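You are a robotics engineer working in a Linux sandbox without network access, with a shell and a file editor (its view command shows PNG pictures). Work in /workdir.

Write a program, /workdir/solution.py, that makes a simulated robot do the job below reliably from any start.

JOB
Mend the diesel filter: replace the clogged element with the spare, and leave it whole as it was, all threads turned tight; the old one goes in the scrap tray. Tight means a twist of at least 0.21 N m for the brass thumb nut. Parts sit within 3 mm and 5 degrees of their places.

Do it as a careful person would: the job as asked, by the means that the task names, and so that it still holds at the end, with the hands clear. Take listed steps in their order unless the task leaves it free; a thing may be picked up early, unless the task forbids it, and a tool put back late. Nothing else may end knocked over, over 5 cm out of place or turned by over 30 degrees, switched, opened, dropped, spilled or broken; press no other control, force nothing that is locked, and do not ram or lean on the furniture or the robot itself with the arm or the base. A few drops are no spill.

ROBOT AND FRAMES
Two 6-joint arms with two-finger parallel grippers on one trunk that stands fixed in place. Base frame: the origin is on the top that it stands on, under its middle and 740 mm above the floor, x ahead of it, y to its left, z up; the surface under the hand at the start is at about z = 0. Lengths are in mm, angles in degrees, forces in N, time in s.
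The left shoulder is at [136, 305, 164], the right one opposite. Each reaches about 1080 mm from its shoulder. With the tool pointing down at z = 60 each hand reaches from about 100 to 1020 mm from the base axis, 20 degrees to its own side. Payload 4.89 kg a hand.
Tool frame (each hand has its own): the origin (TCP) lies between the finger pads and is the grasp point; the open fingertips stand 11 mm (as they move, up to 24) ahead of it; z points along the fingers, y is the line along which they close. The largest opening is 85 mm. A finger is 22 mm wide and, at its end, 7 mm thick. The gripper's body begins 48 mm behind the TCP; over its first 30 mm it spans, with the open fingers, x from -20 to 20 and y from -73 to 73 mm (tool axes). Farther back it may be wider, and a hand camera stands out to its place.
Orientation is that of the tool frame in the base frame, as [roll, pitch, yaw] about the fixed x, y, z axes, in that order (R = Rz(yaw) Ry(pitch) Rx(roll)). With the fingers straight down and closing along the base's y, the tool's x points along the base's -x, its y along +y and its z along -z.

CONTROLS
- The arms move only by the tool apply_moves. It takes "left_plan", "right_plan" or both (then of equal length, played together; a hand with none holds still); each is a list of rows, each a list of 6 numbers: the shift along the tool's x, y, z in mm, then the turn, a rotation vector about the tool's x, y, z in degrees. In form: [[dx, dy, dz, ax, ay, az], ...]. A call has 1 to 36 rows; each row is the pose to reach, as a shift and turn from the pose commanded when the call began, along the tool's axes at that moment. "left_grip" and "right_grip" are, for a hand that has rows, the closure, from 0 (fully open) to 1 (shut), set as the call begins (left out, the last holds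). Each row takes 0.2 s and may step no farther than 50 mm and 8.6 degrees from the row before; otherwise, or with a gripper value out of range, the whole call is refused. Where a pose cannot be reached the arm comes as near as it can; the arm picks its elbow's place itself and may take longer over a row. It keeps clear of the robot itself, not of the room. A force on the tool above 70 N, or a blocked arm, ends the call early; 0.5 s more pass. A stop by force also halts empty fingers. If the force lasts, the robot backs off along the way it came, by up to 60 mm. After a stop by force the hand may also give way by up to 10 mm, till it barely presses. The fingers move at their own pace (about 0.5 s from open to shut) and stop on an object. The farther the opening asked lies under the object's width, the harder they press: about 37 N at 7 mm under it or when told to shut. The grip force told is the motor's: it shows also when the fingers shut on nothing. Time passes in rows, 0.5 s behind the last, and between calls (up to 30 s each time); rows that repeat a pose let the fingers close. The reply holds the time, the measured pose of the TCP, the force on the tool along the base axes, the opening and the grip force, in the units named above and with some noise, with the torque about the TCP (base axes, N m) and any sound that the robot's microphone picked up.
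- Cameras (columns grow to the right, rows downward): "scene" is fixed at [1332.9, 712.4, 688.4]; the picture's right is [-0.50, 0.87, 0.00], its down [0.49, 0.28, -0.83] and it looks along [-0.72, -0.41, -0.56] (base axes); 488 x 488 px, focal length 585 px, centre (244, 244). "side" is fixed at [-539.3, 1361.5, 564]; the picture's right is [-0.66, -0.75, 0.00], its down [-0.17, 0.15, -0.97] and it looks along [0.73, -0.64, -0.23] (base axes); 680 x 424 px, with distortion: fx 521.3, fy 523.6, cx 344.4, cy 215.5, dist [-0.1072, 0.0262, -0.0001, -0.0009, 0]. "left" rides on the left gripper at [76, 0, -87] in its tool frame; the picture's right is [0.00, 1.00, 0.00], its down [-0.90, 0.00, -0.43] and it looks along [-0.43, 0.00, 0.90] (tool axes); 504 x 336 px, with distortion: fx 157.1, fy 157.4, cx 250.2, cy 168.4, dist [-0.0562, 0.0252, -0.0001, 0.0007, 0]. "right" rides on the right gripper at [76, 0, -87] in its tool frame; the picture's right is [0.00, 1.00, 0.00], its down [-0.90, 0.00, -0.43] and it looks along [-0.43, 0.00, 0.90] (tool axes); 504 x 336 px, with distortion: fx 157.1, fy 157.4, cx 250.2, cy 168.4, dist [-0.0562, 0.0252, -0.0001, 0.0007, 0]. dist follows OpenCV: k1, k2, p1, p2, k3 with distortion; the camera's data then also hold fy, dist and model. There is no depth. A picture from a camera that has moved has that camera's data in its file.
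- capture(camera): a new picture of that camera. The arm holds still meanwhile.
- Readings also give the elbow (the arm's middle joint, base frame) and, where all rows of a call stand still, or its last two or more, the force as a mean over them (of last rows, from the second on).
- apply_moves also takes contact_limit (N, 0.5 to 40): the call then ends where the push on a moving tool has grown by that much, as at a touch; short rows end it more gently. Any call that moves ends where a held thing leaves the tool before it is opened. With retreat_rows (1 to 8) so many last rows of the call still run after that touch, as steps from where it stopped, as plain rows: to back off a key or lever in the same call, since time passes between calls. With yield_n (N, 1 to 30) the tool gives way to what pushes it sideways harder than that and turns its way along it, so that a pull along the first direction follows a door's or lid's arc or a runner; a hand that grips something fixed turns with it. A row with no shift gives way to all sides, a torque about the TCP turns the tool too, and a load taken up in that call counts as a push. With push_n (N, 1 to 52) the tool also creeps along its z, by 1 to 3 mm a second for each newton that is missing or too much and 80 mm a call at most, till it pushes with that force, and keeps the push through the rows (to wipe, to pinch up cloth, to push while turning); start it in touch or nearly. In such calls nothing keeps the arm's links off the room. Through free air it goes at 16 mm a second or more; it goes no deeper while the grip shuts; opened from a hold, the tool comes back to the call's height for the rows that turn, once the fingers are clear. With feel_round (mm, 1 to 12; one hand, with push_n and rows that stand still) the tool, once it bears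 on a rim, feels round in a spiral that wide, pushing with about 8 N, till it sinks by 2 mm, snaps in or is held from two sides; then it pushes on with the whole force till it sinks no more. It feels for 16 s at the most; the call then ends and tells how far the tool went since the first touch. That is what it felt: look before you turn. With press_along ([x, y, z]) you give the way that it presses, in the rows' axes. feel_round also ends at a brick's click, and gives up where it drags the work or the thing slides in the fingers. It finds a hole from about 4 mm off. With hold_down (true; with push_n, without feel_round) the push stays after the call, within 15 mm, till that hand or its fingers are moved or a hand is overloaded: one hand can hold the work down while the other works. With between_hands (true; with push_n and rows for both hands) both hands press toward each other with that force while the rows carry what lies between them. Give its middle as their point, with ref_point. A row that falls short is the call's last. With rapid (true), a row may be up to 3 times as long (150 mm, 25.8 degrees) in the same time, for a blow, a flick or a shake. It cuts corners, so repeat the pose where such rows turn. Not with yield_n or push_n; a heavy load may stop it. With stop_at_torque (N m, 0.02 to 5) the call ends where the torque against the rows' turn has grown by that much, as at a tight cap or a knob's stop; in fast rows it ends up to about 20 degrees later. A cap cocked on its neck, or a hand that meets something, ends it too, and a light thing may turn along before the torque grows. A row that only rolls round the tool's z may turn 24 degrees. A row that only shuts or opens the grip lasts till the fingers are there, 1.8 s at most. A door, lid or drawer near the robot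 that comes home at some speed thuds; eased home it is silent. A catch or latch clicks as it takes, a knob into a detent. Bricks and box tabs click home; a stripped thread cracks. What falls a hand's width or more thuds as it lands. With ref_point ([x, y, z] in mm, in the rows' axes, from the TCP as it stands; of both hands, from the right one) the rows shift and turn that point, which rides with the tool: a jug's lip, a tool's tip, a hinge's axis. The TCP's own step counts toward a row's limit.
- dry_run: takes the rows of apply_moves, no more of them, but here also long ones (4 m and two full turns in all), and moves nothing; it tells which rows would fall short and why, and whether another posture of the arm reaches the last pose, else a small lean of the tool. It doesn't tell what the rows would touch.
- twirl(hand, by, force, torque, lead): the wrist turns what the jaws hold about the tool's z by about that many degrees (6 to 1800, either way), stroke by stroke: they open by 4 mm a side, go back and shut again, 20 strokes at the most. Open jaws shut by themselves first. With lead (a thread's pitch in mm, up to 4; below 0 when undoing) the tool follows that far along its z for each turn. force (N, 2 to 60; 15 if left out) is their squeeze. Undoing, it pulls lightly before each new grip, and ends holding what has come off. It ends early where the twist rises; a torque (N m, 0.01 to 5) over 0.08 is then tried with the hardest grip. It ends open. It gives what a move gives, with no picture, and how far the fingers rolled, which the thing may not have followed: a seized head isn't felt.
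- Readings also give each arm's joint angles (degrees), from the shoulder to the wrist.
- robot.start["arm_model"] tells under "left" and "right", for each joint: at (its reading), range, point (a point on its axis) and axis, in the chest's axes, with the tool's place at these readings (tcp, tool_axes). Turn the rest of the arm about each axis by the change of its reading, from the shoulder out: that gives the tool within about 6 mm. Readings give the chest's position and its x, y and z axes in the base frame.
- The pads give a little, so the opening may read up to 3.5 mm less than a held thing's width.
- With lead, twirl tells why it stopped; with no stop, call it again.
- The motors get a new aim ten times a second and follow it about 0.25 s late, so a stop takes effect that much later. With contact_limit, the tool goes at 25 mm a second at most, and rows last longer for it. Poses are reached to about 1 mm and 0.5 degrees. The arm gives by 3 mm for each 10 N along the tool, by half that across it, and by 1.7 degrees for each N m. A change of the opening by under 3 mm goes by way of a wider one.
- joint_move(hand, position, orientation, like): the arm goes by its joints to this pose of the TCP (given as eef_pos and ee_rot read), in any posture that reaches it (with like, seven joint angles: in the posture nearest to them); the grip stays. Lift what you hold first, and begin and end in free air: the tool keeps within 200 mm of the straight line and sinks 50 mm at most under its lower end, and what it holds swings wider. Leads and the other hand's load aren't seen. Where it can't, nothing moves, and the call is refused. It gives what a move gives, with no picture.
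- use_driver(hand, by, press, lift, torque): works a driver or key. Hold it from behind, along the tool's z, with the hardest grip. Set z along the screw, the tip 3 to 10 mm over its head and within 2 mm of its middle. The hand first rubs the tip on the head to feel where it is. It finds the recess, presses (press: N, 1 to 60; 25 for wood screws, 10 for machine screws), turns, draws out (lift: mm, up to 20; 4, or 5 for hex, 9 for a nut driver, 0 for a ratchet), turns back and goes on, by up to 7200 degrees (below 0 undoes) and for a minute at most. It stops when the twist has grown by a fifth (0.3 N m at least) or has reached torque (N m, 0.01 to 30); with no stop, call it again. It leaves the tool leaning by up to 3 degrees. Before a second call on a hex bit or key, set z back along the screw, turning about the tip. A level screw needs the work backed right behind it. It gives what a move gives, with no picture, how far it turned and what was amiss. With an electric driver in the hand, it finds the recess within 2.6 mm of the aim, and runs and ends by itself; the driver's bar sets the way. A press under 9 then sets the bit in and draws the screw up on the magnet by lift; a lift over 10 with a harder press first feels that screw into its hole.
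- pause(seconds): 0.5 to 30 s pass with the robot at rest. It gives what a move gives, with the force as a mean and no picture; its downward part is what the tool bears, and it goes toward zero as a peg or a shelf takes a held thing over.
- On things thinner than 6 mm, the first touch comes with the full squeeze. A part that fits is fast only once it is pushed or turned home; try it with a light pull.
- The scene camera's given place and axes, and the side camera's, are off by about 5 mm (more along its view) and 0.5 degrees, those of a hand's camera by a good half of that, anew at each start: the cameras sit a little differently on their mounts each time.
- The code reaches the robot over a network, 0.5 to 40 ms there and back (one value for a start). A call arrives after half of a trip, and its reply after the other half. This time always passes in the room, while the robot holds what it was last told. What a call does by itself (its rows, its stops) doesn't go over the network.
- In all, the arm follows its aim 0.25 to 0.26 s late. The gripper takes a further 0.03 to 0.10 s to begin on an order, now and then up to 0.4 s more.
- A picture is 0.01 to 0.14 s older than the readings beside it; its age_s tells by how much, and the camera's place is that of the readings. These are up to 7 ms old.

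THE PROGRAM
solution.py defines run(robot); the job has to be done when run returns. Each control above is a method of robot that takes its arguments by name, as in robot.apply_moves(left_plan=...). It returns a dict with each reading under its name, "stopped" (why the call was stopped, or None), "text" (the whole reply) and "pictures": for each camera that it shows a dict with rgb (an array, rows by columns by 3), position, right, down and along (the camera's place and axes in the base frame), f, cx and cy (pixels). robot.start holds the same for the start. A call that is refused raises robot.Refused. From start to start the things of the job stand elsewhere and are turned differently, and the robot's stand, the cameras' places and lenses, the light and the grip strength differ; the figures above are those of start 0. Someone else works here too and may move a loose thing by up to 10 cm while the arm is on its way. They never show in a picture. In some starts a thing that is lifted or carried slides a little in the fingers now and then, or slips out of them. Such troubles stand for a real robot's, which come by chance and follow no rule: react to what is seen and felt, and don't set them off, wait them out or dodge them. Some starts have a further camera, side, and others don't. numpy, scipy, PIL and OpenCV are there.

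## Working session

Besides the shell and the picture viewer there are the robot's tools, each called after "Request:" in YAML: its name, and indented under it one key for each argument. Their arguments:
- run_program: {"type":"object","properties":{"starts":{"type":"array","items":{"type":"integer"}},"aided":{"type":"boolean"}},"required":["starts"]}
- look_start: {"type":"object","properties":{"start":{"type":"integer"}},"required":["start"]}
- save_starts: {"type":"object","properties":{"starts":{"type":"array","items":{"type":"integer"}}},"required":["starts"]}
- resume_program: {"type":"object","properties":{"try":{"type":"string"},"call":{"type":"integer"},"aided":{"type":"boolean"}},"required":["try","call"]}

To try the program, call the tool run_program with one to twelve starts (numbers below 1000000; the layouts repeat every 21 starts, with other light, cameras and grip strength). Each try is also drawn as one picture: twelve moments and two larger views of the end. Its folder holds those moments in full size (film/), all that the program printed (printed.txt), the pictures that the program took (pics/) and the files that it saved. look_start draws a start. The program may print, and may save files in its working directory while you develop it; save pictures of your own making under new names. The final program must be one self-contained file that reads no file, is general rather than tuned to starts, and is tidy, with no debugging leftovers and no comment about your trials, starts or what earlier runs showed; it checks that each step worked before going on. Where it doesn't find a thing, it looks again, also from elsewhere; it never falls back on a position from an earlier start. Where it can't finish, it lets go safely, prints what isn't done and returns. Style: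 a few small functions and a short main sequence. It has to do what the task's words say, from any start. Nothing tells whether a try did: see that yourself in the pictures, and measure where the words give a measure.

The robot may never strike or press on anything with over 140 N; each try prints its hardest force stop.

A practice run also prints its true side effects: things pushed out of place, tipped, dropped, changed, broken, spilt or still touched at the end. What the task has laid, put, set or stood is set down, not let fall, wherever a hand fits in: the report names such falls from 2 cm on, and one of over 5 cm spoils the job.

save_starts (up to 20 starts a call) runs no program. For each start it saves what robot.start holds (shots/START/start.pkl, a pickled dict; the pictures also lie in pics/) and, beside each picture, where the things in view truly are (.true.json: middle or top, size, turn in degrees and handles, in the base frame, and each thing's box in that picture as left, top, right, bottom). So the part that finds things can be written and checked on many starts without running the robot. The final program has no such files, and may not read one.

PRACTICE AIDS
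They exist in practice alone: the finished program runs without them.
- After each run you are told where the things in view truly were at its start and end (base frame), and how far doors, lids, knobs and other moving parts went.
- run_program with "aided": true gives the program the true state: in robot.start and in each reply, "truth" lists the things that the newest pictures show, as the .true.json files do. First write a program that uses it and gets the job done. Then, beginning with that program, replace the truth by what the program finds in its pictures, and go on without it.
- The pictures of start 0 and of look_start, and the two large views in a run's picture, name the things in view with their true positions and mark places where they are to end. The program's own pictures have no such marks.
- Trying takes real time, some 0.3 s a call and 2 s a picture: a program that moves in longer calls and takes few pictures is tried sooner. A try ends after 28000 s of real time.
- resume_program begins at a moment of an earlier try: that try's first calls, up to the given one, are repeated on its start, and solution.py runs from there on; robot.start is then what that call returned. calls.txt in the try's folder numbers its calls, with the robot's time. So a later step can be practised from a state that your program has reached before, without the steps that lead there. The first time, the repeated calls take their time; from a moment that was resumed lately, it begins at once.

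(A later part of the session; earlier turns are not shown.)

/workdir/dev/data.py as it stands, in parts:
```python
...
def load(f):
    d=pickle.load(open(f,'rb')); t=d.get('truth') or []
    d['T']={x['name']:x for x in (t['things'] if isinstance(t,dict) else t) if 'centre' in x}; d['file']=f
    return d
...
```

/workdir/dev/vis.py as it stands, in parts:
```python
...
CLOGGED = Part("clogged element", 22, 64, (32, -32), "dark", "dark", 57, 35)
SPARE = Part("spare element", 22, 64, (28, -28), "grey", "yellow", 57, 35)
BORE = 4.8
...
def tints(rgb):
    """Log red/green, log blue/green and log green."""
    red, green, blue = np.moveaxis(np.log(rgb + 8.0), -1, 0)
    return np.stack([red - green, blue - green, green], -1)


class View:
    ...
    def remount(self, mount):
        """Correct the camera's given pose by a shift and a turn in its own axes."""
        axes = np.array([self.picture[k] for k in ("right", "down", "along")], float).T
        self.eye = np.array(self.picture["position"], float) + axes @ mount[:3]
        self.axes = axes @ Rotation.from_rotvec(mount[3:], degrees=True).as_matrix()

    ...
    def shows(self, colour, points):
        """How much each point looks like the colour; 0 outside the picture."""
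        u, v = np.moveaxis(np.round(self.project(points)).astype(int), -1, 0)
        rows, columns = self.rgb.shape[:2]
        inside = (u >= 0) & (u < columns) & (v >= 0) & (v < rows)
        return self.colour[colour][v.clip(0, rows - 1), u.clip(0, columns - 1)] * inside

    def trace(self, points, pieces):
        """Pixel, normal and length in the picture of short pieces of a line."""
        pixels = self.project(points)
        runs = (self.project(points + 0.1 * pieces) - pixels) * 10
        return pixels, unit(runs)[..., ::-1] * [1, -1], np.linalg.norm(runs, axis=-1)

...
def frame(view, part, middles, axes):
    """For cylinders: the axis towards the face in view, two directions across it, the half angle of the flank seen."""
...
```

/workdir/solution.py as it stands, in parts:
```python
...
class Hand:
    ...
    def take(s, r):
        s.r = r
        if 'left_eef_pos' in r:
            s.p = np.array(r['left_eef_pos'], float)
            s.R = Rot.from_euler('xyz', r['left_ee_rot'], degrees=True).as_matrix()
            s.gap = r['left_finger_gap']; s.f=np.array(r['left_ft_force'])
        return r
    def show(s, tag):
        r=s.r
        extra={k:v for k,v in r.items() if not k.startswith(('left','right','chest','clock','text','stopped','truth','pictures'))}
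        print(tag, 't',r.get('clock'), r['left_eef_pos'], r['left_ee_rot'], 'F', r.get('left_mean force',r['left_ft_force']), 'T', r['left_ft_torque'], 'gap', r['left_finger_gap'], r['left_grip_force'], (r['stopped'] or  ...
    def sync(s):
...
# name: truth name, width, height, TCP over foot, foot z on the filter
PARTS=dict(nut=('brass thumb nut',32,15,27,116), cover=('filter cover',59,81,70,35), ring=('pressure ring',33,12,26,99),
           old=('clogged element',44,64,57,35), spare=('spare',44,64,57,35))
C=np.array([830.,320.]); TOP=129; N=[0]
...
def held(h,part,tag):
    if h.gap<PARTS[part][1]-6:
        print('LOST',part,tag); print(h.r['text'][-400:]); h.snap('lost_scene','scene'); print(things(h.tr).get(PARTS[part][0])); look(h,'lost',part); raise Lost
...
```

View /tmp/m.png

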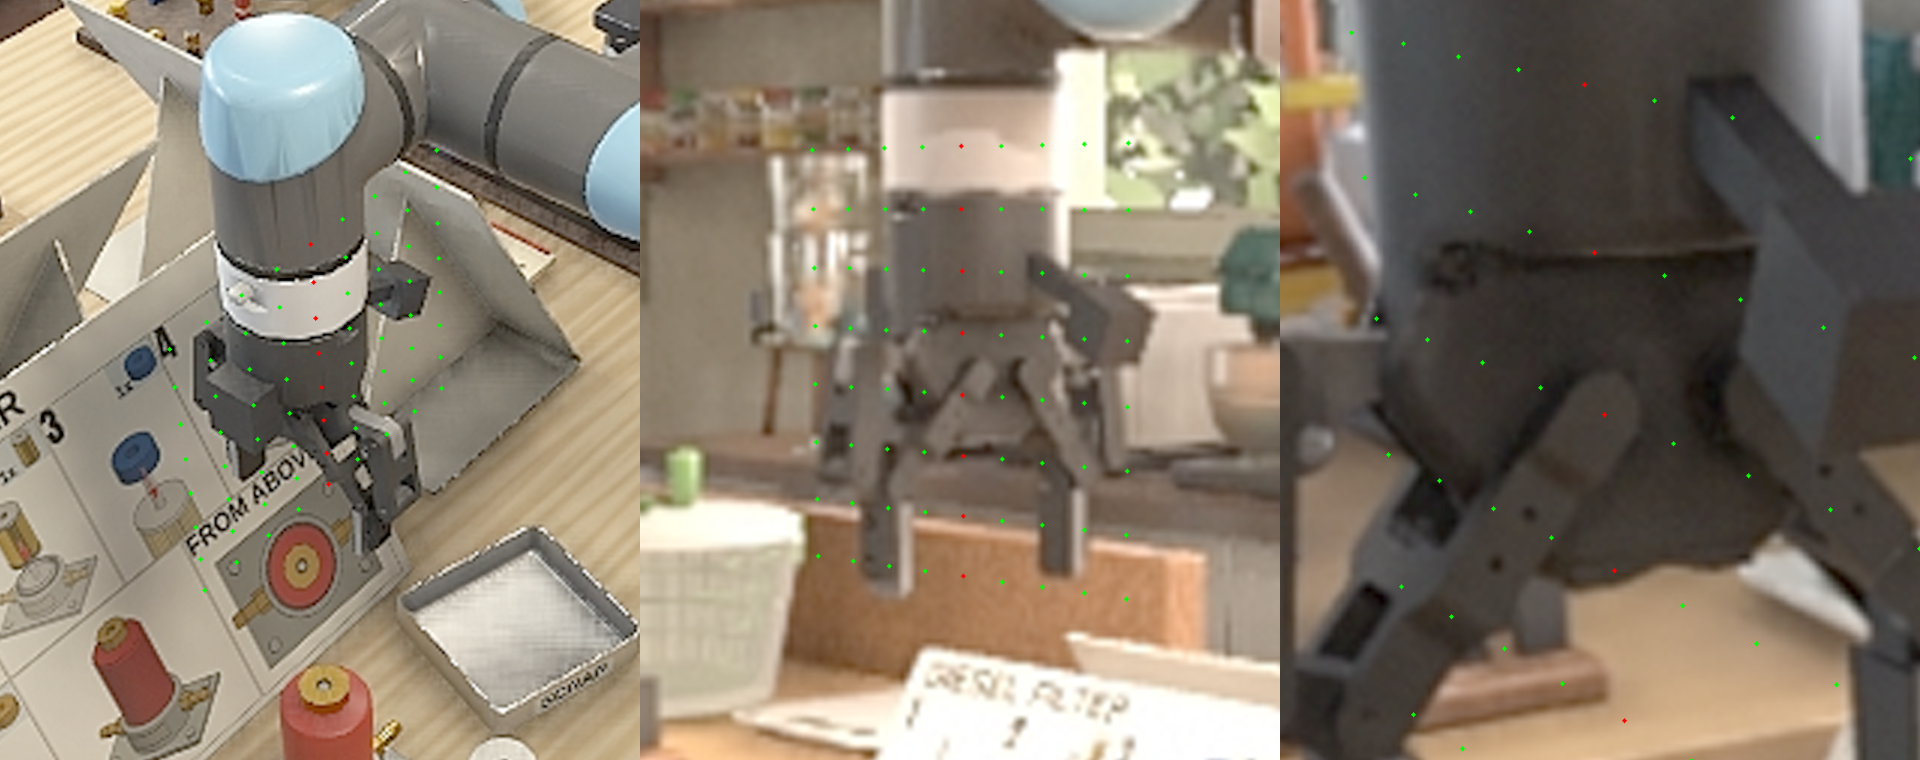

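```bash
cd /workdir; python - <<'EOF'
import pickle,numpy as np
for i in range(21):
    s=pickle.load(open(f'/workdir/shots/{i}/start.pkl','rb'));print(i,s['left_eef_pos'],s['left_ee_rot'],s['right_eef_pos'],s['chest position'],s['arm_model']['left']['point'][0],s['left_joint angles'][6],list(s['pictures']))
EOF
python - <<'EOF'
import pickle,numpy as np,glob
from scipy.spatial.transform import Rotation as R
E=[]
for f in sorted(glob.glob('/workdir/runs/012_start3/0*left.pkl')):
    d=pickle.load(open(f,'rb')); p=d['pic']
    E.append(np.r_[(p['position']-d['p'])@d['R'],p['along']@d['R']*57.3])
E=np.array(E); print(E.mean(0).round(2),E.std(0).round(2),np.abs(E-E.mean(0)).max(0).round(2))
EOF
```

```text
0 [462.5, 525.7, 409.4] [-180.0, 0.0, -180.0] [388.2, 13.9, 362.5] [-0.1, 0.0, 164.1] [60.0, 420.0, 0.0] -33.5 ['scene', 'right', 'left', 'side']
1 [454.1, 459.1, 399.3] [-180.0, 0.0, 180.0] [473.8, 31.2, 400.1] [0.1, -0.0, 163.8] [60.0, 420.0, 0.0] -25.4 ['scene', 'right', 'left', 'side']
2 [542.3, 599.8, 324.9] [-180.0, 0.0, -180.0] [388.0, 20.7, 367.0] [0.2, -0.2, 164.1] [60.0, 420.0, 0.0] -35.5 ['scene', 'right', 'left', 'side']
3 [423.8, 488.7, 395.7] [180.0, 0.0, -180.0] [387.3, 26.4, 374.9] [-0.1, -0.1, 163.9] [60.0, 420.0, 0.0] -31.9 ['scene', 'right', 'left', 'side']
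4 [534.6, 509.0, 328.9] [-180.0, 0.0, -180.0] [474.5, 16.1, 416.7] [-0.1, -0.1, 164.1] [60.0, 420.0, 0.0] -26.7 ['scene', 'right', 'left', 'side']
5 [523.9, 556.6, 358.1] [180.0, 0.0, 180.0] [388.5, -8.0, 376.3] [-0.0, 0.1, 164.3] [60.0, 420.0, 0.0] -32.5 ['scene', 'right', 'left', 'side']
6 [442.8, 565.9, 310.8] [180.0, 0.0, -180.0] [473.3, -34.3, 412.6] [0.1, 0.0, 164.1] [60.0, 420.0, 0.0] -40.0 ['scene', 'right', 'left', 'side']
7 [406.1, 477.8, 394.5] [-180.0, 0.0, 180.0] [473.9, 24.2, 385.3] [0.1, -0.0, 164.0] [60.0, 420.0, 0.0] -31.9 ['scene', 'right', 'left', 'side']
8 [468.1, 391.6, 330.6] [-180.0, 0.0, -180.0] [388.1, -15.4, 382.2] [-0.0, 0.1, 164.1] [60.0, 420.0, 0.0] -15.2 ['scene', 'right', 'left', 'side']
9 [407.7, 385.6, 409.1] [180.0, 0.0, -180.0] [388.4, 10.4, 378.2] [0.1, -0.0, 164.1] [60.0, 420.0, 0.0] -16.9 ['scene', 'right', 'left', 'side']
10 [519.0, 549.0, 369.3] [180.0, 0.0, -180.0] [474.5, -15.2, 393.9] [-0.1, -0.1, 164.0] [60.0, 420.0, 0.0] -32.0 ['scene', 'right', 'left', 'side']
11 [520.7, 459.2, 397.3] [-180.0, 0.0, -180.0] [473.1, -36.5, 397.3] [-0.1, 0.1, 164.1] [60.0, 420.0, 0.0] -21.7 ['scene', 'right', 'left', 'side']
12 [568.1, 498.6, 390.6] [-180.0, 0.0, 180.0] [474.4, -18.8, 407.8] [-0.1, 0.1, 164.1] [60.0, 420.0, 0.0] -23.9 ['scene', 'right', 'left', 'side']
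13 [562.1, 574.0, 332.5] [-180.0, 0.0, -180.0] [560.7, -29.9, 330.4] [0.1, 0.0, 164.0] [60.0, 420.0, 0.0] -31.8 ['scene', 'right', 'left', 'side']
14 [513.9, 505.6, 309.4] [180.0, 0.0, 180.0] [388.5, -7.9, 383.1] [-0.1, 0.0, 164.0] [60.0, 420.0, 0.0] -27.6 ['scene', 'right', 'left', 'side']
15 [453.9, 576.4, 416.5] [-180.0, 0.0, -180.0] [386.2, 40.8, 417.5] [-0.1, 0.1, 164.2] [60.0, 420.0, 0.0] -40.1 ['scene', 'right', 'left', 'side']
16 [431.0, 433.4, 401.6] [-180.0, 0.0, -180.0] [561.4, 11.3, 320.3] [-0.1, 0.1, 164.1] [60.0, 420.0, 0.0] -23.2 ['scene', 'right', 'left', 'side']
17 [551.4, 589.8, 340.1] [-180.0, 0.0, -180.0] [557.3, -66.1, 367.2] [-0.1, 0.1, 164.1] [60.0, 420.0, 0.0] -34.0 ['scene', 'right', 'left', 'side']
18 [434.0, 407.2, 359.2] [180.0, 0.0, -180.0] [386.0, 43.9, 384.0] [-0.0, 0.0, 164.0] [60.0, 420.0, 0.0] -19.0 ['scene', 'right', 'left', 'side']
19 [413.7, 378.7, 406.1] [-180.0, 0.0, -180.0] [388.5, 6.5, 366.8] [-0.1, -0.1, 164.2] [60.0, 420.0, 0.0] -15.5 ['scene', 'right', 'left', 'side']
20 [528.0, 510.2, 376.8] [-180.0, 0.0, -180.0] [472.1, -49.8, 384.7] [-0.1, 0.0, 164.0] [60.0, 420.0, 0.0] -27.2 ['scene', 'right', 'left', 'side']
[ 7.618e+01  1.900e-01 -8.750e+01 -2.467e+01 -7.000e-02  5.172e+01] [0.18 0.16 0.18 0.04 0.04 0.02] [0.46 0.38 0.4  0.12 0.08 0.06]
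```

```bash
cd /workdir; cat > dev/main.py <<'EOF'
"""Mend the diesel filter with the left arm.

The filter is a stack on one stud: element, pressure ring, cover, thumb nut. It is taken apart, the clogged element
goes into the scrap tray, and the stack is built up again on the spare. Lengths are in mm, angles in degrees.
"""
from collections import namedtuple

import cv2
import numpy as np
from scipy import ndimage
from scipy.optimize import least_squares
from scipy.spatial.transform import Rotation

# rims: the flank's two visible edges, from the middle. face, flank: colours. hold: the TCP over the foot when held.
# seat: the foot's height in the whole filter. mouth: how far over the foot the stud meets the bore.
Part = namedtuple("Part", "name radius height rims face flank hold seat mouth")
NUT = Part("thumb nut", 15.7, 15, (7.5, -4.6), "yellow", "yellow", 27, 116, 0)
COVER = Part("cover", 29, 80, (40, -40), "red", "red", 70, 35, 77)
RING = Part("pressure ring", 17.1, 11.7, (5.8, -5.8), "blue", "blue", 26, 99, 0)
CLOGGED = Part("clogged element", 22, 64, (32, -32), "dark", "dark", 57, 35, 0)
SPARE = Part("spare element", 22, 64, (28, -28), "grey", "yellow", 57, 35, 0)
BORE, STUD_TOP, THREAD_START, PITCH = 4.8, 129, 124, 1.25
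TRAY_HALF, TRAY_RIM, TRAY_FLOOR = 63, 30, 4
TIGHT = 0.34  # N m, with a margin over the twist asked for

FINGER, WRIST, REACH = 24, 242, 900  # fingertips ahead of the TCP, wrist behind it, wrist from the shoulder
HIGH, LOW, LOOSE_TOP = 320, 180, 90  # the hand over the whole table, over the filter; the tallest loose thing
STROKE = 320
PLUMB = (0, 0)  # a heading is (yaw, lean about the closing line)
UP = np.array([0.0, 0.0, 1.0])
WOOD = np.array([0.21, -0.35, 5.0])


class Mishap(Exception):
    """A step went wrong and may be tried again."""


def unit(vectors):
    return vectors / (np.linalg.norm(vectors, axis=-1, keepdims=True) + 1e-9)


def apart(places, other):
    return np.linalg.norm(places[..., :2] - other[:2], axis=-1)


def ramp(value, zero, one):
    return np.clip((value - zero) / (one - zero), 0, 1)


def grid(centre, reach, step):
    ticks = np.arange(-reach, reach + step / 2, step)
    return centre[:2] + np.stack(np.meshgrid(ticks, ticks), -1).reshape(-1, 2)


def at_height(places, z):
    return np.concatenate([places[..., :2], np.zeros_like(places[..., :1]) + np.asarray(z)[..., None]], -1)


def level(degrees):
    """Horizontal unit vectors."""
    angle = np.radians(degrees)
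    return np.stack([np.cos(angle), np.sin(angle), 0 * angle], -1)


def tool_axes(heading):
    return Rotation.from_euler("yz", [180 - heading[1], heading[0]], degrees=True).as_matrix()


def is_tall(part):
    return part.height > part.radius


def opening(part):
    return min(2 * part.radius + 22, 85)


# Seeing

def tints(rgb):
    """Log red/green, log blue/green and log green."""
    red, green, blue = np.moveaxis(np.log(rgb + 8.0), -1, 0)
    return np.stack([red - green, blue - green, green], -1)


class View:
    """A picture with its camera, and its pixels sorted by their colour against that of the table's wood."""

    def __init__(self, picture, wood=WOOD, mount=np.zeros(6)):
        self.picture = picture
        self.rgb = cv2.GaussianBlur(np.asarray(picture["rgb"], np.float32), (0, 0), 0.6)
        red, blue, light = np.moveaxis(tints(self.rgb) - wood, -1, 0)
        glare = ramp(self.rgb[..., 1], 225, 245)
        self.colours = dict(
            wood=ramp(np.hypot(red / 0.09, blue / 0.13), 1.3, 0.7) * ramp(light, -1.0, -0.7),
            red=ramp(red, 0.25, 0.45),
            blue=ramp(red, -0.2, -0.35) * ramp(blue, 0.35, 0.5),
            yellow=np.maximum(ramp(blue, -0.15, -0.35) * ramp(red, 0.6, 0.4), glare),
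            grey=np.maximum(ramp(np.hypot(red + 0.15, blue - 0.25), 0.28, 0.16) * ramp(light, -1.3, -1.0), glare),
            dark=ramp(light, -0.4, -0.8) * ramp(np.hypot(red, blue - 0.1), 0.35, 0.25))
        self.remount(mount)

    def remount(self, mount):
        """Correct the camera's given pose by a shift and a turn in its own axes."""
        axes = np.array([self.picture[key] for key in ("right", "down", "along")], float).T
        self.eye = np.array(self.picture["position"], float) + axes @ mount[:3]
        self.axes = axes @ Rotation.from_rotvec(mount[3:], degrees=True).as_matrix()

    def project(self, points):
        lens = self.picture
        x, y, z = np.moveaxis((points - self.eye) @ self.axes, -1, 0)
        x, y = np.clip(np.stack([x, y]) / np.maximum(z, 1e-3), -3, 3)
        k1, k2, p1, p2, k3 = lens.get("dist", [0] * 5)
        square = x * x + y * y
        gain = 1 + square * (k1 + square * (k2 + square * k3))
        column = lens["f"] * (x * gain + 2 * p1 * x * y + p2 * (square + 2 * x * x)) + lens["cx"]
        row = lens.get("fy", lens["f"]) * (y * gain + 2 * p2 * x * y + p1 * (square + 2 * y * y)) + lens["cy"]
        return np.stack([column, row], -1) - 0.5

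    def shows(self, colour, points):
        """How much each point looks like the colour; 0 outside the picture."""
        column, row = np.moveaxis(np.round(self.project(points)).astype(int), -1, 0)
        inside = row.clip(0, self.rgb.shape[0] - 1), column.clip(0, self.rgb.shape[1] - 1)
        return self.colours[colour][inside] * (inside[0] == row) * (inside[1] == column)

    def sample(self, pixels):
        return cv2.remap(self.rgb, pixels.astype(np.float32), None, cv2.INTER_LINEAR, borderMode=cv2.BORDER_REPLICATE)

    def contrast(self, pixels, normals):
        return np.linalg.norm(self.sample(pixels + normals) - self.sample(pixels - normals), axis=-1)

    def trace(self, points, pieces):
        """Pixel, normal and length in the picture of short pieces of a line."""
        pixels = self.project(points)
        runs = 10 * (self.project(points + pieces / 10) - pixels)
        return pixels, unit(runs)[..., ::-1] * [1, -1], np.linalg.norm(runs, axis=-1)

    def edge_match(self, points, pieces):
        """The share of each line that runs along edges in the picture."""
        pixels, normals, lengths = self.trace(points, pieces)
        step = np.maximum(self.contrast(pixels, normals) - self.contrast(pixels, normals[..., ::-1] * [1, -1]), 0)
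        return np.average(step / (step + 15), 1, lengths + 1e-6)


class Cylinders:
    """A part at many poses, as one view sees it."""

    def __init__(self, view, part, middles, axes):
        self.view, self.part, self.middles = view, part, middles[:, None]
        to_eye = view.eye - middles
        over = np.sum(to_eye * axes, -1, keepdims=True)
        aside = to_eye - over * axes
        distance = np.linalg.norm(aside, axis=-1, keepdims=True) + 1e-9
        self.axes = (axes * np.where(over < 0, -1, 1))[:, None]
        self.near = (aside / distance)[:, None]
        self.side = np.cross(self.axes, self.near)
        self.half = np.arccos(np.minimum(part.radius / distance, 1))  # of the flank that is in sight
        self.face_area = np.pi * part.radius * np.maximum(np.abs(over) - part.height / 2, 0)[:, 0]
        self.flank_area = 2 * part.height * np.maximum(distance - part.radius, 0)[:, 0] + 1e-9

    def points(self, radius, angle, height):
        angle, radius, height = (np.asarray(value)[..., None] for value in (angle, radius, height))
        return self.middles + radius * (np.cos(angle) * self.near + np.sin(angle) * self.side) + height * self.axes

    def outline(self, n):
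        """Points and pieces along the face's far rim, the bore, both rims of the flank and its two sides."""
        part, half, top, m = self.part, self.half, self.part.height / 2, n // 4
        sweep, counts = np.linspace(-1, 1, 2 * n + 1)[1::2], [n, n // 2, 2 * n + 2 * m]
        angle = np.hstack([np.pi + (np.pi - half) * sweep, 0 * half + np.pi * sweep[::2], half * sweep, half * sweep,
                           np.repeat(half, m, 1), np.repeat(-half, m, 1)])
        radius = np.repeat([part.radius, BORE, part.radius], counts)
        height = np.r_[np.repeat([top, *part.rims], [n + n // 2, n, n]), np.tile(np.linspace(-0.7, 0.7, m), 2) * top]
        faced = self.face_area[:, None] > 0
        arcs = np.repeat(np.hstack([(np.pi - half) * faced, 2 * np.pi * faced, half]), counts, 1) * 2 / n
        pieces = self.points(radius * arcs, angle + np.pi / 2, 0) - self.middles
        pieces[:, -2 * m:] = self.axes * part.height / m
        return self.points(radius, angle, height), pieces

    def colour_match(self):
        part = self.part
        face = self.points(0.7 * part.radius, np.arange(8) * np.pi / 4, part.height / 2)
        flank = self.points(part.radius, self.half * np.tile([-0.6, 0, 0.6], 3),
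                            np.repeat([-0.3, 0, 0.3], 3) * part.height)
        shares = [self.view.shows(part.face, face).mean(1), self.view.shows(part.flank, flank).mean(1)]
        return np.average(shares, 0, np.sqrt([self.face_area, self.flank_area]))


def match(view, part, middles, axes=UP):
    """How well the view agrees with the part at each pose, from 0 to 1."""
    axes = np.broadcast_to(axes, middles.shape)
    colour = Cylinders(view, part, middles, axes).colour_match()
    likely = np.argsort(-colour)[:8000]
    score = np.zeros(len(middles))
    score[likely] = view.edge_match(*Cylinders(view, part, middles[likely], axes[likely]).outline(12))
    return score * colour


def refine(model, guess, spread):
    """Adjust values till the outlines of model(values), a list of (view, part, middle, axis), lie on edges."""
    def traces(values):
        return [(view, *view.trace(*(a[0] for a in Cylinders(view, part, middle[None], axis[None]).outline(24))))
                for view, part, middle, axis in model(values)]

    values, spread = np.array(guess, float), np.array(spread, float)
    for reach in (3, 3, 2, 2, 1.5, 1.5, 1, 1):
        lines = traces(values)
        pixels, normals, lengths = (np.concatenate([line[k] for line in lines]) for k in (1, 2, 3))
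        shifts = np.linspace(-reach - 1, reach + 1, 41)
        steps = np.vstack([view.contrast(at[:, None] + shifts[:, None] * across[:, None], across[:, None])
                           for view, at, across, _ in lines])
        peak = steps.max(1)
        crest = np.maximum(steps - 0.8 * peak[:, None], 1e-9)
        gaps = crest @ shifts / crest.sum(1)
        weights = np.minimum(lengths, 4) / 3 * peak / (peak + 20) * ramp(np.abs(gaps), reach + 0.5, 0)
        slopes = 100 * np.array([np.sum((np.vstack([line[1] for line in traces(values + nudge)]) - pixels) * normals, 1)
                                 for nudge in np.diag(spread) / 100])
        values += spread * np.linalg.solve(slopes * weights @ slopes.T + np.eye(len(values)),
                                           slopes @ (weights * gaps) + (guess - values) / spread)
    return values


def seated(part, places):
    return at_height(places, part.seat + part.height / 2)


def filter_match(view, places):
    return sum(match(view, part, seated(part, places)) for part in (COVER, NUT)) / 2


def filter_places(views, centre, reach):
    """Places where the views agree on a closed filter, with their scores, the likeliest first."""
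    places, size = grid(centre, reach, 4), reach // 2 + 1
    scores = np.mean([ndimage.maximum_filter(filter_match(view, places).reshape(size, size), 5) for view in views], 0)
    scores = scores.ravel()
    for _ in range(5):
        best = np.argmax(scores)
        yield places[best], scores[best]
        scores[apart(places, places[best]) < 80] = -1


def calibrate(views, near):
    """The stud's place and the hand camera's mounting error, from views all round the closed filter."""
    def model(values):
        for view in views:
            view.remount(values[2:])
        return [(view, part, seated(part, values[:2]), UP) for view in views for part in (NUT, COVER)]

    def misses(values):
        model(values)
        pixels = [view.project(seated(NUT, values[:2])) for view in views]
        return np.r_[2 * np.ravel(np.subtract(pixels, seen)), (values - guess) / spread]

    places = grid(near, 24, 1)
    seen = [view.project(seated(NUT, places[np.argmax(filter_match(view, places))])) for view in views]
    guess, spread = np.r_[near, np.zeros(6)], np.array([50, 50, 2.5, 2.5, 2.5, 0.3, 0.3, 0.3])
    values = refine(model, least_squares(misses, guess, loss="soft_l1").x, spread)
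    return values[:2], values[2:]


def wood_tint(views, stud):
    """The table's colour, taken round the filter."""
    points = at_height(stud, 0) + np.vstack([radius * level(np.arange(0, 360, 6)) for radius in (70, 85, 100)])
    return np.median(np.vstack([tints(view.sample(view.project(points[None]))[0]) for view in views]), 0)


def tray_match(view, poses):
    """How well the view agrees with the square tray at each (x, y, turn)."""
    outward = level(poses[:, 2:] + np.repeat([0, 90, 180, 270], 5))
    along = np.cross(UP, outward)
    rim = TRAY_HALF * (outward + np.tile(np.linspace(-0.7, 0.7, 5), 4)[:, None] * along)
    middles = at_height(poses, TRAY_RIM)[:, None]
    inside, outside = (view.shows("wood", middles + scale * rim).mean(1) for scale in (0.8, 1.3))
    colour = (1 - inside) * np.minimum(outside + 0.3, 1)
    likely = np.argsort(-colour)[:8000]
    score = np.zeros(len(poses))
    score[likely] = view.edge_match((middles + rim)[likely], along[likely])
    return score * colour


def find_tray(view, around, reach):
    best = np.r_[around[:2], 45]
    for reach, step, turns in ((reach, 6, np.arange(-45, 45, 7.5)), (8, 1.5, np.arange(-8, 9, 2))):
        poses = np.vstack([at_height(grid(best, reach, step), best[2] + turn) for turn in turns])
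        scores = tray_match(view, poses)
        best = poses[np.argmax(scores)]
    return scores.max(), best


def held_axes(poses):
    """A held part's pose is its top face's middle in the tool's frame and its tilt about the closing line."""
    tilt = np.radians(poses[..., 3:])
    return np.sin(tilt) * [1, 0, 0] - np.cos(tilt) * UP


def find_held(view, arm, usual):
    """The score and pose of the part in the fingers, sought about its usual pose."""
    def placed(poses):
        axes = held_axes(poses)
        return arm.position + (poses[..., :3] - axes * part.height / 2) @ arm.axes.T, axes @ arm.axes.T

    part = arm.load
    tilts = np.arange(-36, 37, 3) if is_tall(part) else 0
    shifts = np.stack(np.meshgrid(np.arange(-12, 13), 0, np.arange(-12, 31, 1.5), tilts), -1).reshape(-1, 4)
    plausible = np.exp(-np.sum((shifts / [25, 1, 100, 70]) ** 2, 1))
    best = usual + shifts[np.argmax(match(view, part, *placed(usual + shifts)) * plausible)]
    best = refine(lambda pose: [(view, part, *placed(pose))], best, [4, 1, 4, 5 if is_tall(part) else 0.1])
    return match(view, part, *placed(best[None]))[0], best


# Moving

class Arm:
    """The left arm. aim is the pose commanded, position and axes the pose measured."""

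    def __init__(self, robot):
        self.robot, self.load = robot, None
        self.shoulder = np.add(robot.start["arm_model"]["left"]["point"][0], robot.start["chest position"])
        self.read(robot.start)
        self.aim, self.aim_axes, self.heading = self.position, self.axes, self.heading_of(self.axes)

    def read(self, reply):
        self.position = np.array(reply["left_eef_pos"], float)
        self.axes = Rotation.from_euler("xyz", reply["left_ee_rot"], degrees=True).as_matrix()
        self.gap, self.twist = reply["left_finger_gap"], reply["left_ft_torque"][2]
        self.joints = reply["left_joint angles"]

    def heading_of(self, axes):
        yaw = np.degrees(np.arctan2(-axes[0, 1], axes[1, 1]))
        yaw += 360 * round((self.joints[-1] - self.joints[0] - yaw) / 360)
        return yaw, np.degrees(np.arctan2(-axes[2, 0], -axes[2, 2]))

    def play(self, rows, **options):
        """Play rows; True if the touch or twist that the options ask for has ended them."""
        rows = np.array(rows, float)
        reply = self.robot.apply_moves(left_plan=rows.tolist(), **options)
        self.read(reply)
        self.aim = self.aim + self.aim_axes @ rows[-1, :3]
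        self.aim_axes = self.aim_axes @ Rotation.from_rotvec(rows[-1, 3:], degrees=True).as_matrix()
        gave_way = {"yield_n", "push_n"} & set(options)
        fell_short = np.linalg.norm(self.aim - self.position) > 8
        if reply["stopped"] or gave_way or fell_short:
            self.aim, self.aim_axes = self.position, self.axes
        if self.load and self.gap < 2 * self.load.radius - 8:
            self.load = None
            raise Mishap("it slipped out of the fingers")
        if (reply["stopped"] or fell_short) and not options:
            raise Mishap(reply["stopped"] or "the arm fell short")
        return bool(reply["stopped"])

    def move(self, position, heading=None, step=None, **options):
        """Go straight to a pose in rows of step mm; True if a touch has ended the move."""
        self.heading = self.heading if heading is None else heading
        start, goal = np.r_[self.aim, self.heading_of(self.aim_axes)], np.r_[position, self.heading]
        step = step or (30 if self.load else 45)
        count = int(max(np.linalg.norm((goal - start)[:3]) / step, np.linalg.norm((goal - start)[3:]) / 8)) + 1
        for poses in np.array_split(np.linspace(start, goal, count + 1)[1:], count // 20 + 1):
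            turns = Rotation.from_matrix([self.aim_axes.T @ tool_axes(pose[3:]) for pose in poses])
            if self.play(np.c_[(poses[:, :3] - self.aim) @ self.aim_axes, turns.as_rotvec(degrees=True)], **options):
                return True
        return False

    def settle(self, goal, point=np.zeros(3), within=0.4):
        """Trim the pose till a point that rides with the tool is at the goal."""
        for _ in range(4):
            miss = goal - self.position - self.axes @ point
            if np.linalg.norm(miss * [1, 1, 0.5]) < within:
                break
            self.move(self.aim + (miss if np.linalg.norm(miss) > 3 else 0.7 * miss))

    def rise(self, height):
        """Draw back along the fingers up to a height."""
        if self.aim[2] < height - 3:
            back = tool_axes(self.heading)[:, 2] if abs(self.heading[1]) < 35 else UP
            self.move(self.aim + back / back[2] * (height - self.aim[2]))

    def roll(self, angle, feed=0, press=0, step=22, **options):
        """Turn about the fingers' axis, clockwise from above, while advancing by press and then by feed."""
        shares = np.linspace(0, 1, int(abs(angle) / step) + 2)[1:]
        stopped = self.play([[0, 0, press + feed * share, 0, 0, angle * share] for share in shares], **options)
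        self.heading = self.heading_of(self.aim_axes)[0], self.heading[1]
        return stopped

    def wind(self, wrist):
        self.roll(self.joints[-1] - wrist)

    def open(self, gap):
        self.load = None
        if abs(gap - self.gap) > 2:
            self.play(np.zeros((1, 6)), left_grip=1 - gap / 85)

    def clasp(self, part):
        self.play(np.zeros((1, 6)), left_grip=1 - (2 * part.radius - 13) / 85)
        if abs(self.gap - 2 * part.radius) > 5:
            raise Mishap("the fingers have missed it")

    def picture(self):
        return self.robot.capture(camera="left")["pictures"]["left"]


def hand_hull(part, axes):
    """Points on the underside of the opened hand, from its TCP, also on its way in."""
    finger = opening(part) / 2
    tips = [[x, side * (finger + 8), 22] for x in (-11, 0, 11) for side in (-1, 1)]
    balls = np.array([[0, finger + 10, -15, 13], [0, -finger - 10, -15, 13], [0, 60, -50, 18], [0, -60, -50, 18],
                      [88, 0, -100, 27], [-88, 0, -110, 27], [0, 0, -100, 42], [0, 0, -170, 42], [0, 0, -WRIST, 70]])
    skin = np.vstack([-UP, 0.87 * level(np.arange(0, 360, 45)) - UP / 2])
    points = np.vstack([tips @ axes.T] + [axes @ ball[:3] + ball[3] * skin for ball in balls])
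    return np.vstack([points - back * axes[:, 2] for back in (0, 30, 60)])


# Knowing where things are

class Bench:
    """What is known of the table: the stud, the tray, the bare wood and where the loose parts were last seen."""
    CELL, SPAN = 4, 640

    def __init__(self, robot):
        self.arm, self.wood, self.mount = Arm(robot), WOOD, np.zeros(6)
        self.stud = self.tray = self.room = self.depth = self.pose = self.bias = None
        self.vantages, self.places = [], {}

    def look(self):
        return View(self.arm.picture(), self.wood, self.mount)

    def look_from(self, place, height):
        """Look down from over a place, or from as near as the arm reaches."""
        arm = self.arm
        farthest = np.sqrt(REACH ** 2 - (height + WRIST - arm.shoulder[2]) ** 2)
        share = min(1, farthest / apart(place, arm.shoulder))
        arm.rise(LOW)
        arm.move(at_height(arm.shoulder[:2] + share * (place[:2] - arm.shoulder[:2]), height), PLUMB)
        return self.look()

    def chart(self, views):
        """Map how far each place is from clutter or the table's edge, and how deep it is in clutter."""
        cells = at_height(grid(self.stud, self.SPAN, self.CELL), 0)
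        bare = np.sort([view.shows("wood", cells) for view in views], 0)[-2] > 0.6
        bare = ndimage.binary_opening(bare.reshape(2 * self.SPAN // self.CELL + 1, -1), iterations=2)
        patches, _ = ndimage.label(bare)
        bare = patches == np.argmax(np.bincount(patches[bare], minlength=2))
        self.room, self.depth = (self.CELL * ndimage.distance_transform_edt(mask) for mask in (bare, ~bare))

    def cells(self, places):
        index = np.round((places[..., :2] - self.stud + self.SPAN) / self.CELL).astype(int)
        return tuple(np.moveaxis(index.clip(0, 2 * self.SPAN // self.CELL)[..., ::-1], -1, 0))

    def in_tray(self, places, margin=0):
        sides = level(self.tray[2] + np.array([0, 90]))[:, :2]
        return np.abs((places[..., :2] - self.tray[:2]) @ sides.T).max(-1) < TRAY_HALF + margin

    def heights(self, places, but):
        """A cautious guess of how high things stand at the places, leaving out one part."""
        depth = self.depth[self.cells(places)]
        heights = np.where(self.in_tray(places, 6), TRAY_RIM + 5, (depth > 0) * (35 + 1.3 * depth))
        heights[apart(places, self.stud) < COVER.radius] = STUD_TOP + 6
        for part, place in self.places.items():
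            if part != but:
                heights = np.maximum(heights, (apart(places, place) < part.radius + 8) * (part.height + 10))
        return heights

    def free_spot(self, but):
        """A place on bare wood, well clear of the table's edge and of everything on it."""
        places = grid(self.stud, self.SPAN, 2 * self.CELL)
        room = np.minimum(self.room[self.cells(places)], apart(places, self.tray) - 1.4 * TRAY_HALF + 15)
        for part, place in self.places.items():
            if part != but:
                room = np.minimum(room, apart(places, place) - part.radius - 10)
        room *= np.abs(apart(places, self.arm.shoulder) - 570) < 270
        best = np.argmax(np.minimum(room, 85) - 0.03 * apart(places, self.stud))
        if room[best] < but.radius + 20:
            raise Mishap("there is no room for it on the table")
        return places[best]

    def best_heading(self, part, headings, tcp_for):
        """The heading at which the hand is in reach and least crowded; tcp_for(axes) is where it has to be."""
        def cost(heading):
            axes = tool_axes(heading)
            tcp = tcp_for(axes)
            hull = tcp + hand_hull(part, axes)
            crowding = np.clip(self.heights(hull, part) - hull[:, 2], 0, 20).sum()
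            stretch = np.linalg.norm(tcp - (WRIST + 150) * axes[:, 2] - self.arm.shoulder) - REACH
            return crowding + 20 * max(stretch, 0) + 0.1 * abs(heading[0]) + abs(heading[1])

        return min(headings, key=cost)

    def search(self, view, part, around, reach, clutter=8):
        """The score, middle and axis of a loose part, standing or lying, where such a part can be."""
        places = grid(around, reach, 2.5)
        in_tray, on_base = self.in_tray(places), apart(places, self.stud) < 90
        possible = (self.depth[self.cells(places)] < clutter) | in_tray | on_base
        floors = at_height(places, TRAY_FLOOR * in_tray)[possible & (apart(places, self.stud) > 25)]
        if not len(floors):
            return 0, at_height(around, 0), UP
        lying = floors + part.radius * UP
        lying = lying[np.argsort(-view.shows(part.flank, lying))[:3000]]
        ways = level(np.arange(0, 180, 12))
        middles = np.vstack([floors + part.height / 2 * UP, np.repeat(lying, len(ways), 0)])
        axes = np.vstack([np.tile(UP, (len(floors), 1)), np.tile(ways, (len(lying), 1))])
        scores = np.r_[match(view, part, middles[:len(floors)]),
                       (0.85 if is_tall(part) else 0.6) * match(view, part, middles[len(floors):], axes[len(floors):])]
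        middle, axis = middles[np.argmax(scores)], axes[np.argmax(scores)]

        def placed(change):
            return middle + [*change[:2], 0], Rotation.from_rotvec(change[2] * UP, degrees=True).apply(axis)

        middle, axis = placed(refine(lambda change: [(view, part, *placed(change))], np.zeros(3), [5, 5, 10]))
        return match(view, part, middle[None], axis)[0], middle, axis

    def height_on_stud(self, part):
        """The height of a part's foot on the stud, or None if it is not there."""
        view = self.look_from(self.stud, LOW)
        feet = np.arange(part.seat - 6, STUD_TOP - part.mouth, 0.5)
        scores = match(view, part, at_height(np.tile(self.stud, (len(feet), 1)), feet + part.height / 2))
        return feet[np.argmax(scores)] if scores.max() > 0.2 else None

    def held_foot(self, view):
        """Measure the part in the fingers; the heading that holds it upright, and its foot in the tool's frame."""
        score, pose = find_held(view, self.arm, self.pose)
        pose = pose - self.bias if score > 0.2 else self.pose
        return (self.arm.heading[0], -pose[3]), pose[:3] - held_axes(pose) * self.arm.load.height


def look_round(arm, place, height):
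    arm.move(at_height(place, height), (arm.heading[0], 0))
    pictures = []
    for wrist in sorted((-120, 0, 120), key=lambda wrist: abs(wrist - arm.joints[-1])):
        arm.wind(wrist)
        pictures.append(arm.picture())
    return pictures


def find_filter(bench):
    """Find the stud, learn the table's colour and correct the hand camera; the pictures taken."""
    arm = bench.arm
    arm.rise(HIGH)
    views = [View(picture) for picture in arm.robot.start["pictures"].values()]
    views += [View(arm.picture()), View(arm.robot.capture(camera="scene")["pictures"]["scene"])]
    for guess, _ in filter_places(views, arm.shoulder + [450, -100, 0], 520):
        bench.look_from(guess, HIGH)
        pictures = look_round(arm, arm.aim, HIGH)
        place, score = next(filter_places([View(picture) for picture in pictures], guess, 120))
        if score > 0.35:
            bench.wood = wood_tint([View(picture) for picture in pictures], place)
            arm.move(at_height(place, HIGH))
            pictures += look_round(arm, place, LOW)
            bench.stud, bench.mount = calibrate([View(picture, bench.wood) for picture in pictures], place)
            arm.wind(0)
            return pictures
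    raise Mishap("the closed filter is nowhere to be seen")


def survey(bench):
    """Find the filter, the tray, the spare and the bare table."""
    views = [View(picture, bench.wood, bench.mount) for picture in find_filter(bench)]
    homeward = unit(bench.arm.shoulder[:2] - bench.stud)
    bench.vantages = [bench.stud + distance * homeward for distance in (0, 190, 380)]
    bench.arm.rise(HIGH)
    overviews = [bench.look_from(vantage, HIGH) for vantage in bench.vantages[1:]]
    bench.chart(views + overviews)
    score, bench.tray = max((find_tray(view, view.eye, 330) for view in overviews + views[:1]), key=lambda f: f[0])
    if score < 0.45:
        raise Mishap("the scrap tray is nowhere to be seen")
    score, place, _ = max((bench.search(view, SPARE, view.eye, 450, 30) for view in overviews + views[:3]),
                          key=lambda found: found[0])
    if score < 0.35:
        raise Mishap("the spare is nowhere to be seen")
    bench.places[SPARE] = place
    cells = grid(bench.stud, bench.SPAN, bench.CELL)
    bench.depth[bench.cells(cells[apart(cells, place) < 2 * SPARE.radius])] = 0


# Handling

def tcp_on(part, middle, axis, axes):
    """Where the TCP goes for a grasp of the part with these tool axes."""
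    pad = 8 if is_tall(part) else 18
    clear = 0 if is_tall(part) else 8 * abs(axes[2, 0])
    return middle + axis * (part.hold - pad - part.height / 2) - pad * axes[:, 2] + clear * UP


def take_hold(bench, part, middle, axis):
    """Shut the fingers on a part and note how it sits in them."""
    arm = bench.arm
    x, _, z = (middle + axis * part.height / 2 - arm.position) @ arm.axes
    arm.clasp(part)
    tilt = np.degrees(np.arctan2(axis @ arm.axes[:, 0], -axis @ arm.axes[:, 2]))
    arm.load, bench.pose, bench.bias = part, np.array([x, 0, z, tilt]), np.zeros(4)


def carry_height(part):
    """The TCP's height at which a part clears the stud however far it has slid in the fingers."""
    return STUD_TOP + 8 + FINGER + part.height


def reach_for(bench, part, middle, axis):
    """Bring the open hand to just short of a loose part; the end that will be its top."""
    arm = bench.arm
    if axis[2] > 0.5:
        choices = {(yaw, lean): axis for yaw in range(-135, 136, 15) for lean in range(0, 36, 5)}
    else:
        ends = [axis] if part is COVER else [axis, -axis]
        choices = {(np.degrees(np.arctan2(way * end[1], way * end[0])), -45 * way): end
                   for end in ends for way in (1, -1)}
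        choices = {heading: end for heading, end in choices.items() if abs(heading[0]) < 140}
    heading = bench.best_heading(part, choices, lambda axes: tcp_on(part, middle, axis, axes))
    axes = tool_axes(heading)
    tcp = tcp_on(part, middle, choices[heading], axes)
    arm.open(opening(part))
    arm.rise(LOW)
    arm.move(tcp + axes[:, 2] / axes[2, 2] * (LOW - tcp[2]), heading)
    hover = tcp - axes[:, 2] * (55 if is_tall(part) else 35)
    arm.move(hover + axes[:, 2] / axes[2, 2] * max(LOOSE_TOP + FINGER - hover[2], 0))
    if hover[2] < arm.aim[2] - 3 and arm.move(hover, step=5, contact_limit=4):
        raise Mishap("something is in the hand's way")
    return choices[heading]


def close_in(bench, part):
    """Find a loose part and hover at it, following it if it moves; its middle and axis."""
    last = bench.places[part]
    for vantage, height in [(last, LOW)] + [(vantage, HIGH) for vantage in [last] + bench.vantages]:
        bench.arm.open(85)
        score, middle, axis = bench.search(bench.look_from(vantage, height), part, vantage, height + 40)
        for _ in range(3):
            if score < 0.3:
                break
            bench.places[part], end = middle, reach_for(bench, part, middle, axis)
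            score, middle, axis = bench.search(bench.look(), part, middle, 130)
            if score > 0.3 and apart(middle, bench.places[part]) < 10 and abs(axis @ end) > 0.98:
                bench.places[part] = middle
                return middle, axis * np.sign(axis @ end)
    raise Mishap("it is nowhere to be seen")


def pick_up(bench, part):
    """Take a loose part from the table; True if it was standing."""
    arm = bench.arm
    middle, axis = close_in(bench, part)
    tcp = tcp_on(part, middle, axis, tool_axes(arm.heading))
    hover = tcp + arm.axes[:, 2] * ((arm.position - tcp) @ arm.axes[:, 2])
    arm.settle(hover, within=2)
    if arm.move(tcp + arm.aim - arm.position, step=5, contact_limit=4) and arm.position[2] > tcp[2] + 3:
        raise Mishap("the fingers have met something on the way down")
    arm.settle(tcp, within=0.7)
    take_hold(bench, part, middle, axis)
    score, seen = find_held(bench.look(), arm, bench.pose)
    if score > 0.2 and np.all(np.abs(seen - bench.pose) < [3.5, 2, 3.5, 5]):
        bench.bias = seen - bench.pose
    arm.move(arm.aim + 15 * UP, step=10)
    return axis[2] > 0.5


def set_down(bench, place, floor=0):
    """Stand the held part at a place, by touch, and draw back."""
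    arm, part = bench.arm, bench.arm.load
    heading, foot = bench.held_foot(bench.look())
    offset = tool_axes(heading) @ foot
    rest = at_height(place, floor) - offset
    arm.move(at_height(rest, arm.aim[2]), heading)
    arm.move(rest + UP * min(40, arm.aim[2] - rest[2]))
    arm.move(rest + UP * 8, step=5, contact_limit=4) or arm.move(rest - UP * 8, step=2, contact_limit=3)
    if not -6 < arm.position[2] - rest[2] < 14:
        raise Mishap("it has not come to rest where it should")
    bench.places[part] = at_height(place, floor + part.height / 2)
    arm.open(opening(part))
    arm.move(arm.aim - arm.axes[:, 2] * 60)


def carry_to(bench, place):
    arm, part = bench.arm, bench.arm.load
    arm.rise(carry_height(part))
    heading = (arm.heading[0], -bench.pose[3])
    foot = bench.pose[:3] - held_axes(bench.pose) * part.height
    arm.move(at_height(place - (tool_axes(heading) @ foot)[:2], carry_height(part)), heading)


def park(bench):
    """Stand the held part on a free spot of the table."""
    arm, part = bench.arm, bench.arm.load
    spot = bench.free_spot(part)
    arm.rise(carry_height(part))
    headings = [(arm.heading[0] + turn, -bench.pose[3]) for turn in range(-270, 271, 15)]
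    middle = at_height(spot, part.height / 2)
    arm.heading = bench.best_heading(part, [heading for heading in headings if abs(heading[0]) < 140],
                                     lambda axes: tcp_on(part, middle, UP, axes))
    carry_to(bench, spot)
    set_down(bench, spot)


def grip_on_stud(bench, part, foot):
    arm = bench.arm
    tcp = at_height(bench.stud, foot + part.hold)
    if arm.aim[2] > tcp[2] + 25:
        arm.move(tcp + 25 * UP)
    if arm.aim[2] > tcp[2] + 5 and arm.move(tcp, step=5, contact_limit=5):
        raise Mishap("the fingers have met something on the way down")
    arm.settle(tcp, within=0.7)
    take_hold(bench, part, at_height(bench.stud, foot + part.height / 2), UP)


def regrip_nut(bench, wrist, foot):
    bench.arm.open(2 * NUT.radius + 13)
    bench.arm.wind(wrist)
    grip_on_stud(bench, NUT, foot)


def unscrew(bench, foot):
    """Undo the nut stroke by stroke till a light pull lifts it."""
    arm, feed = bench.arm, PITCH * STROKE / 360
    for stroke in range(12):
        regrip_nut(bench, -STROKE / 2, min(foot + stroke * feed, THREAD_START))
        arm.roll(-STROKE, -feed)
        if not arm.move(arm.aim + 8 * UP, step=4, contact_limit=5):
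            arm.move(arm.aim + 12 * UP)
            return arm.wind(0)
    arm.open(opening(NUT))
    raise Mishap("it does not come off the thread")


def lift_off(bench, part, foot):
    arm = bench.arm
    arm.open(opening(part))
    if part is NUT:
        unscrew(bench, foot)
    else:
        grip_on_stud(bench, part, foot)
        arm.move(at_height(bench.stud, STUD_TOP + 5 + part.hold), step=12, yield_n=3)
    bench.places[part] = bench.stud


def fetch(bench, part):
    """Get a part into the fingers, upright, from the stud or from wherever it has got to."""
    if apart(bench.places.get(part, bench.stud), bench.stud) < 25:
        foot = bench.height_on_stud(part)
        if foot is not None:
            return lift_off(bench, part, part.seat if abs(foot - part.seat) < 3 else foot)
        bench.places[part] = bench.stud
    if not pick_up(bench, part):
        park(bench)
        if not pick_up(bench, part):
            raise Mishap("it has fallen over")


def put_aside(bench, part):
    fetch(bench, part)
    park(bench)
    score, bench.places[part], _ = bench.search(bench.look(), part, bench.places[part], 130)
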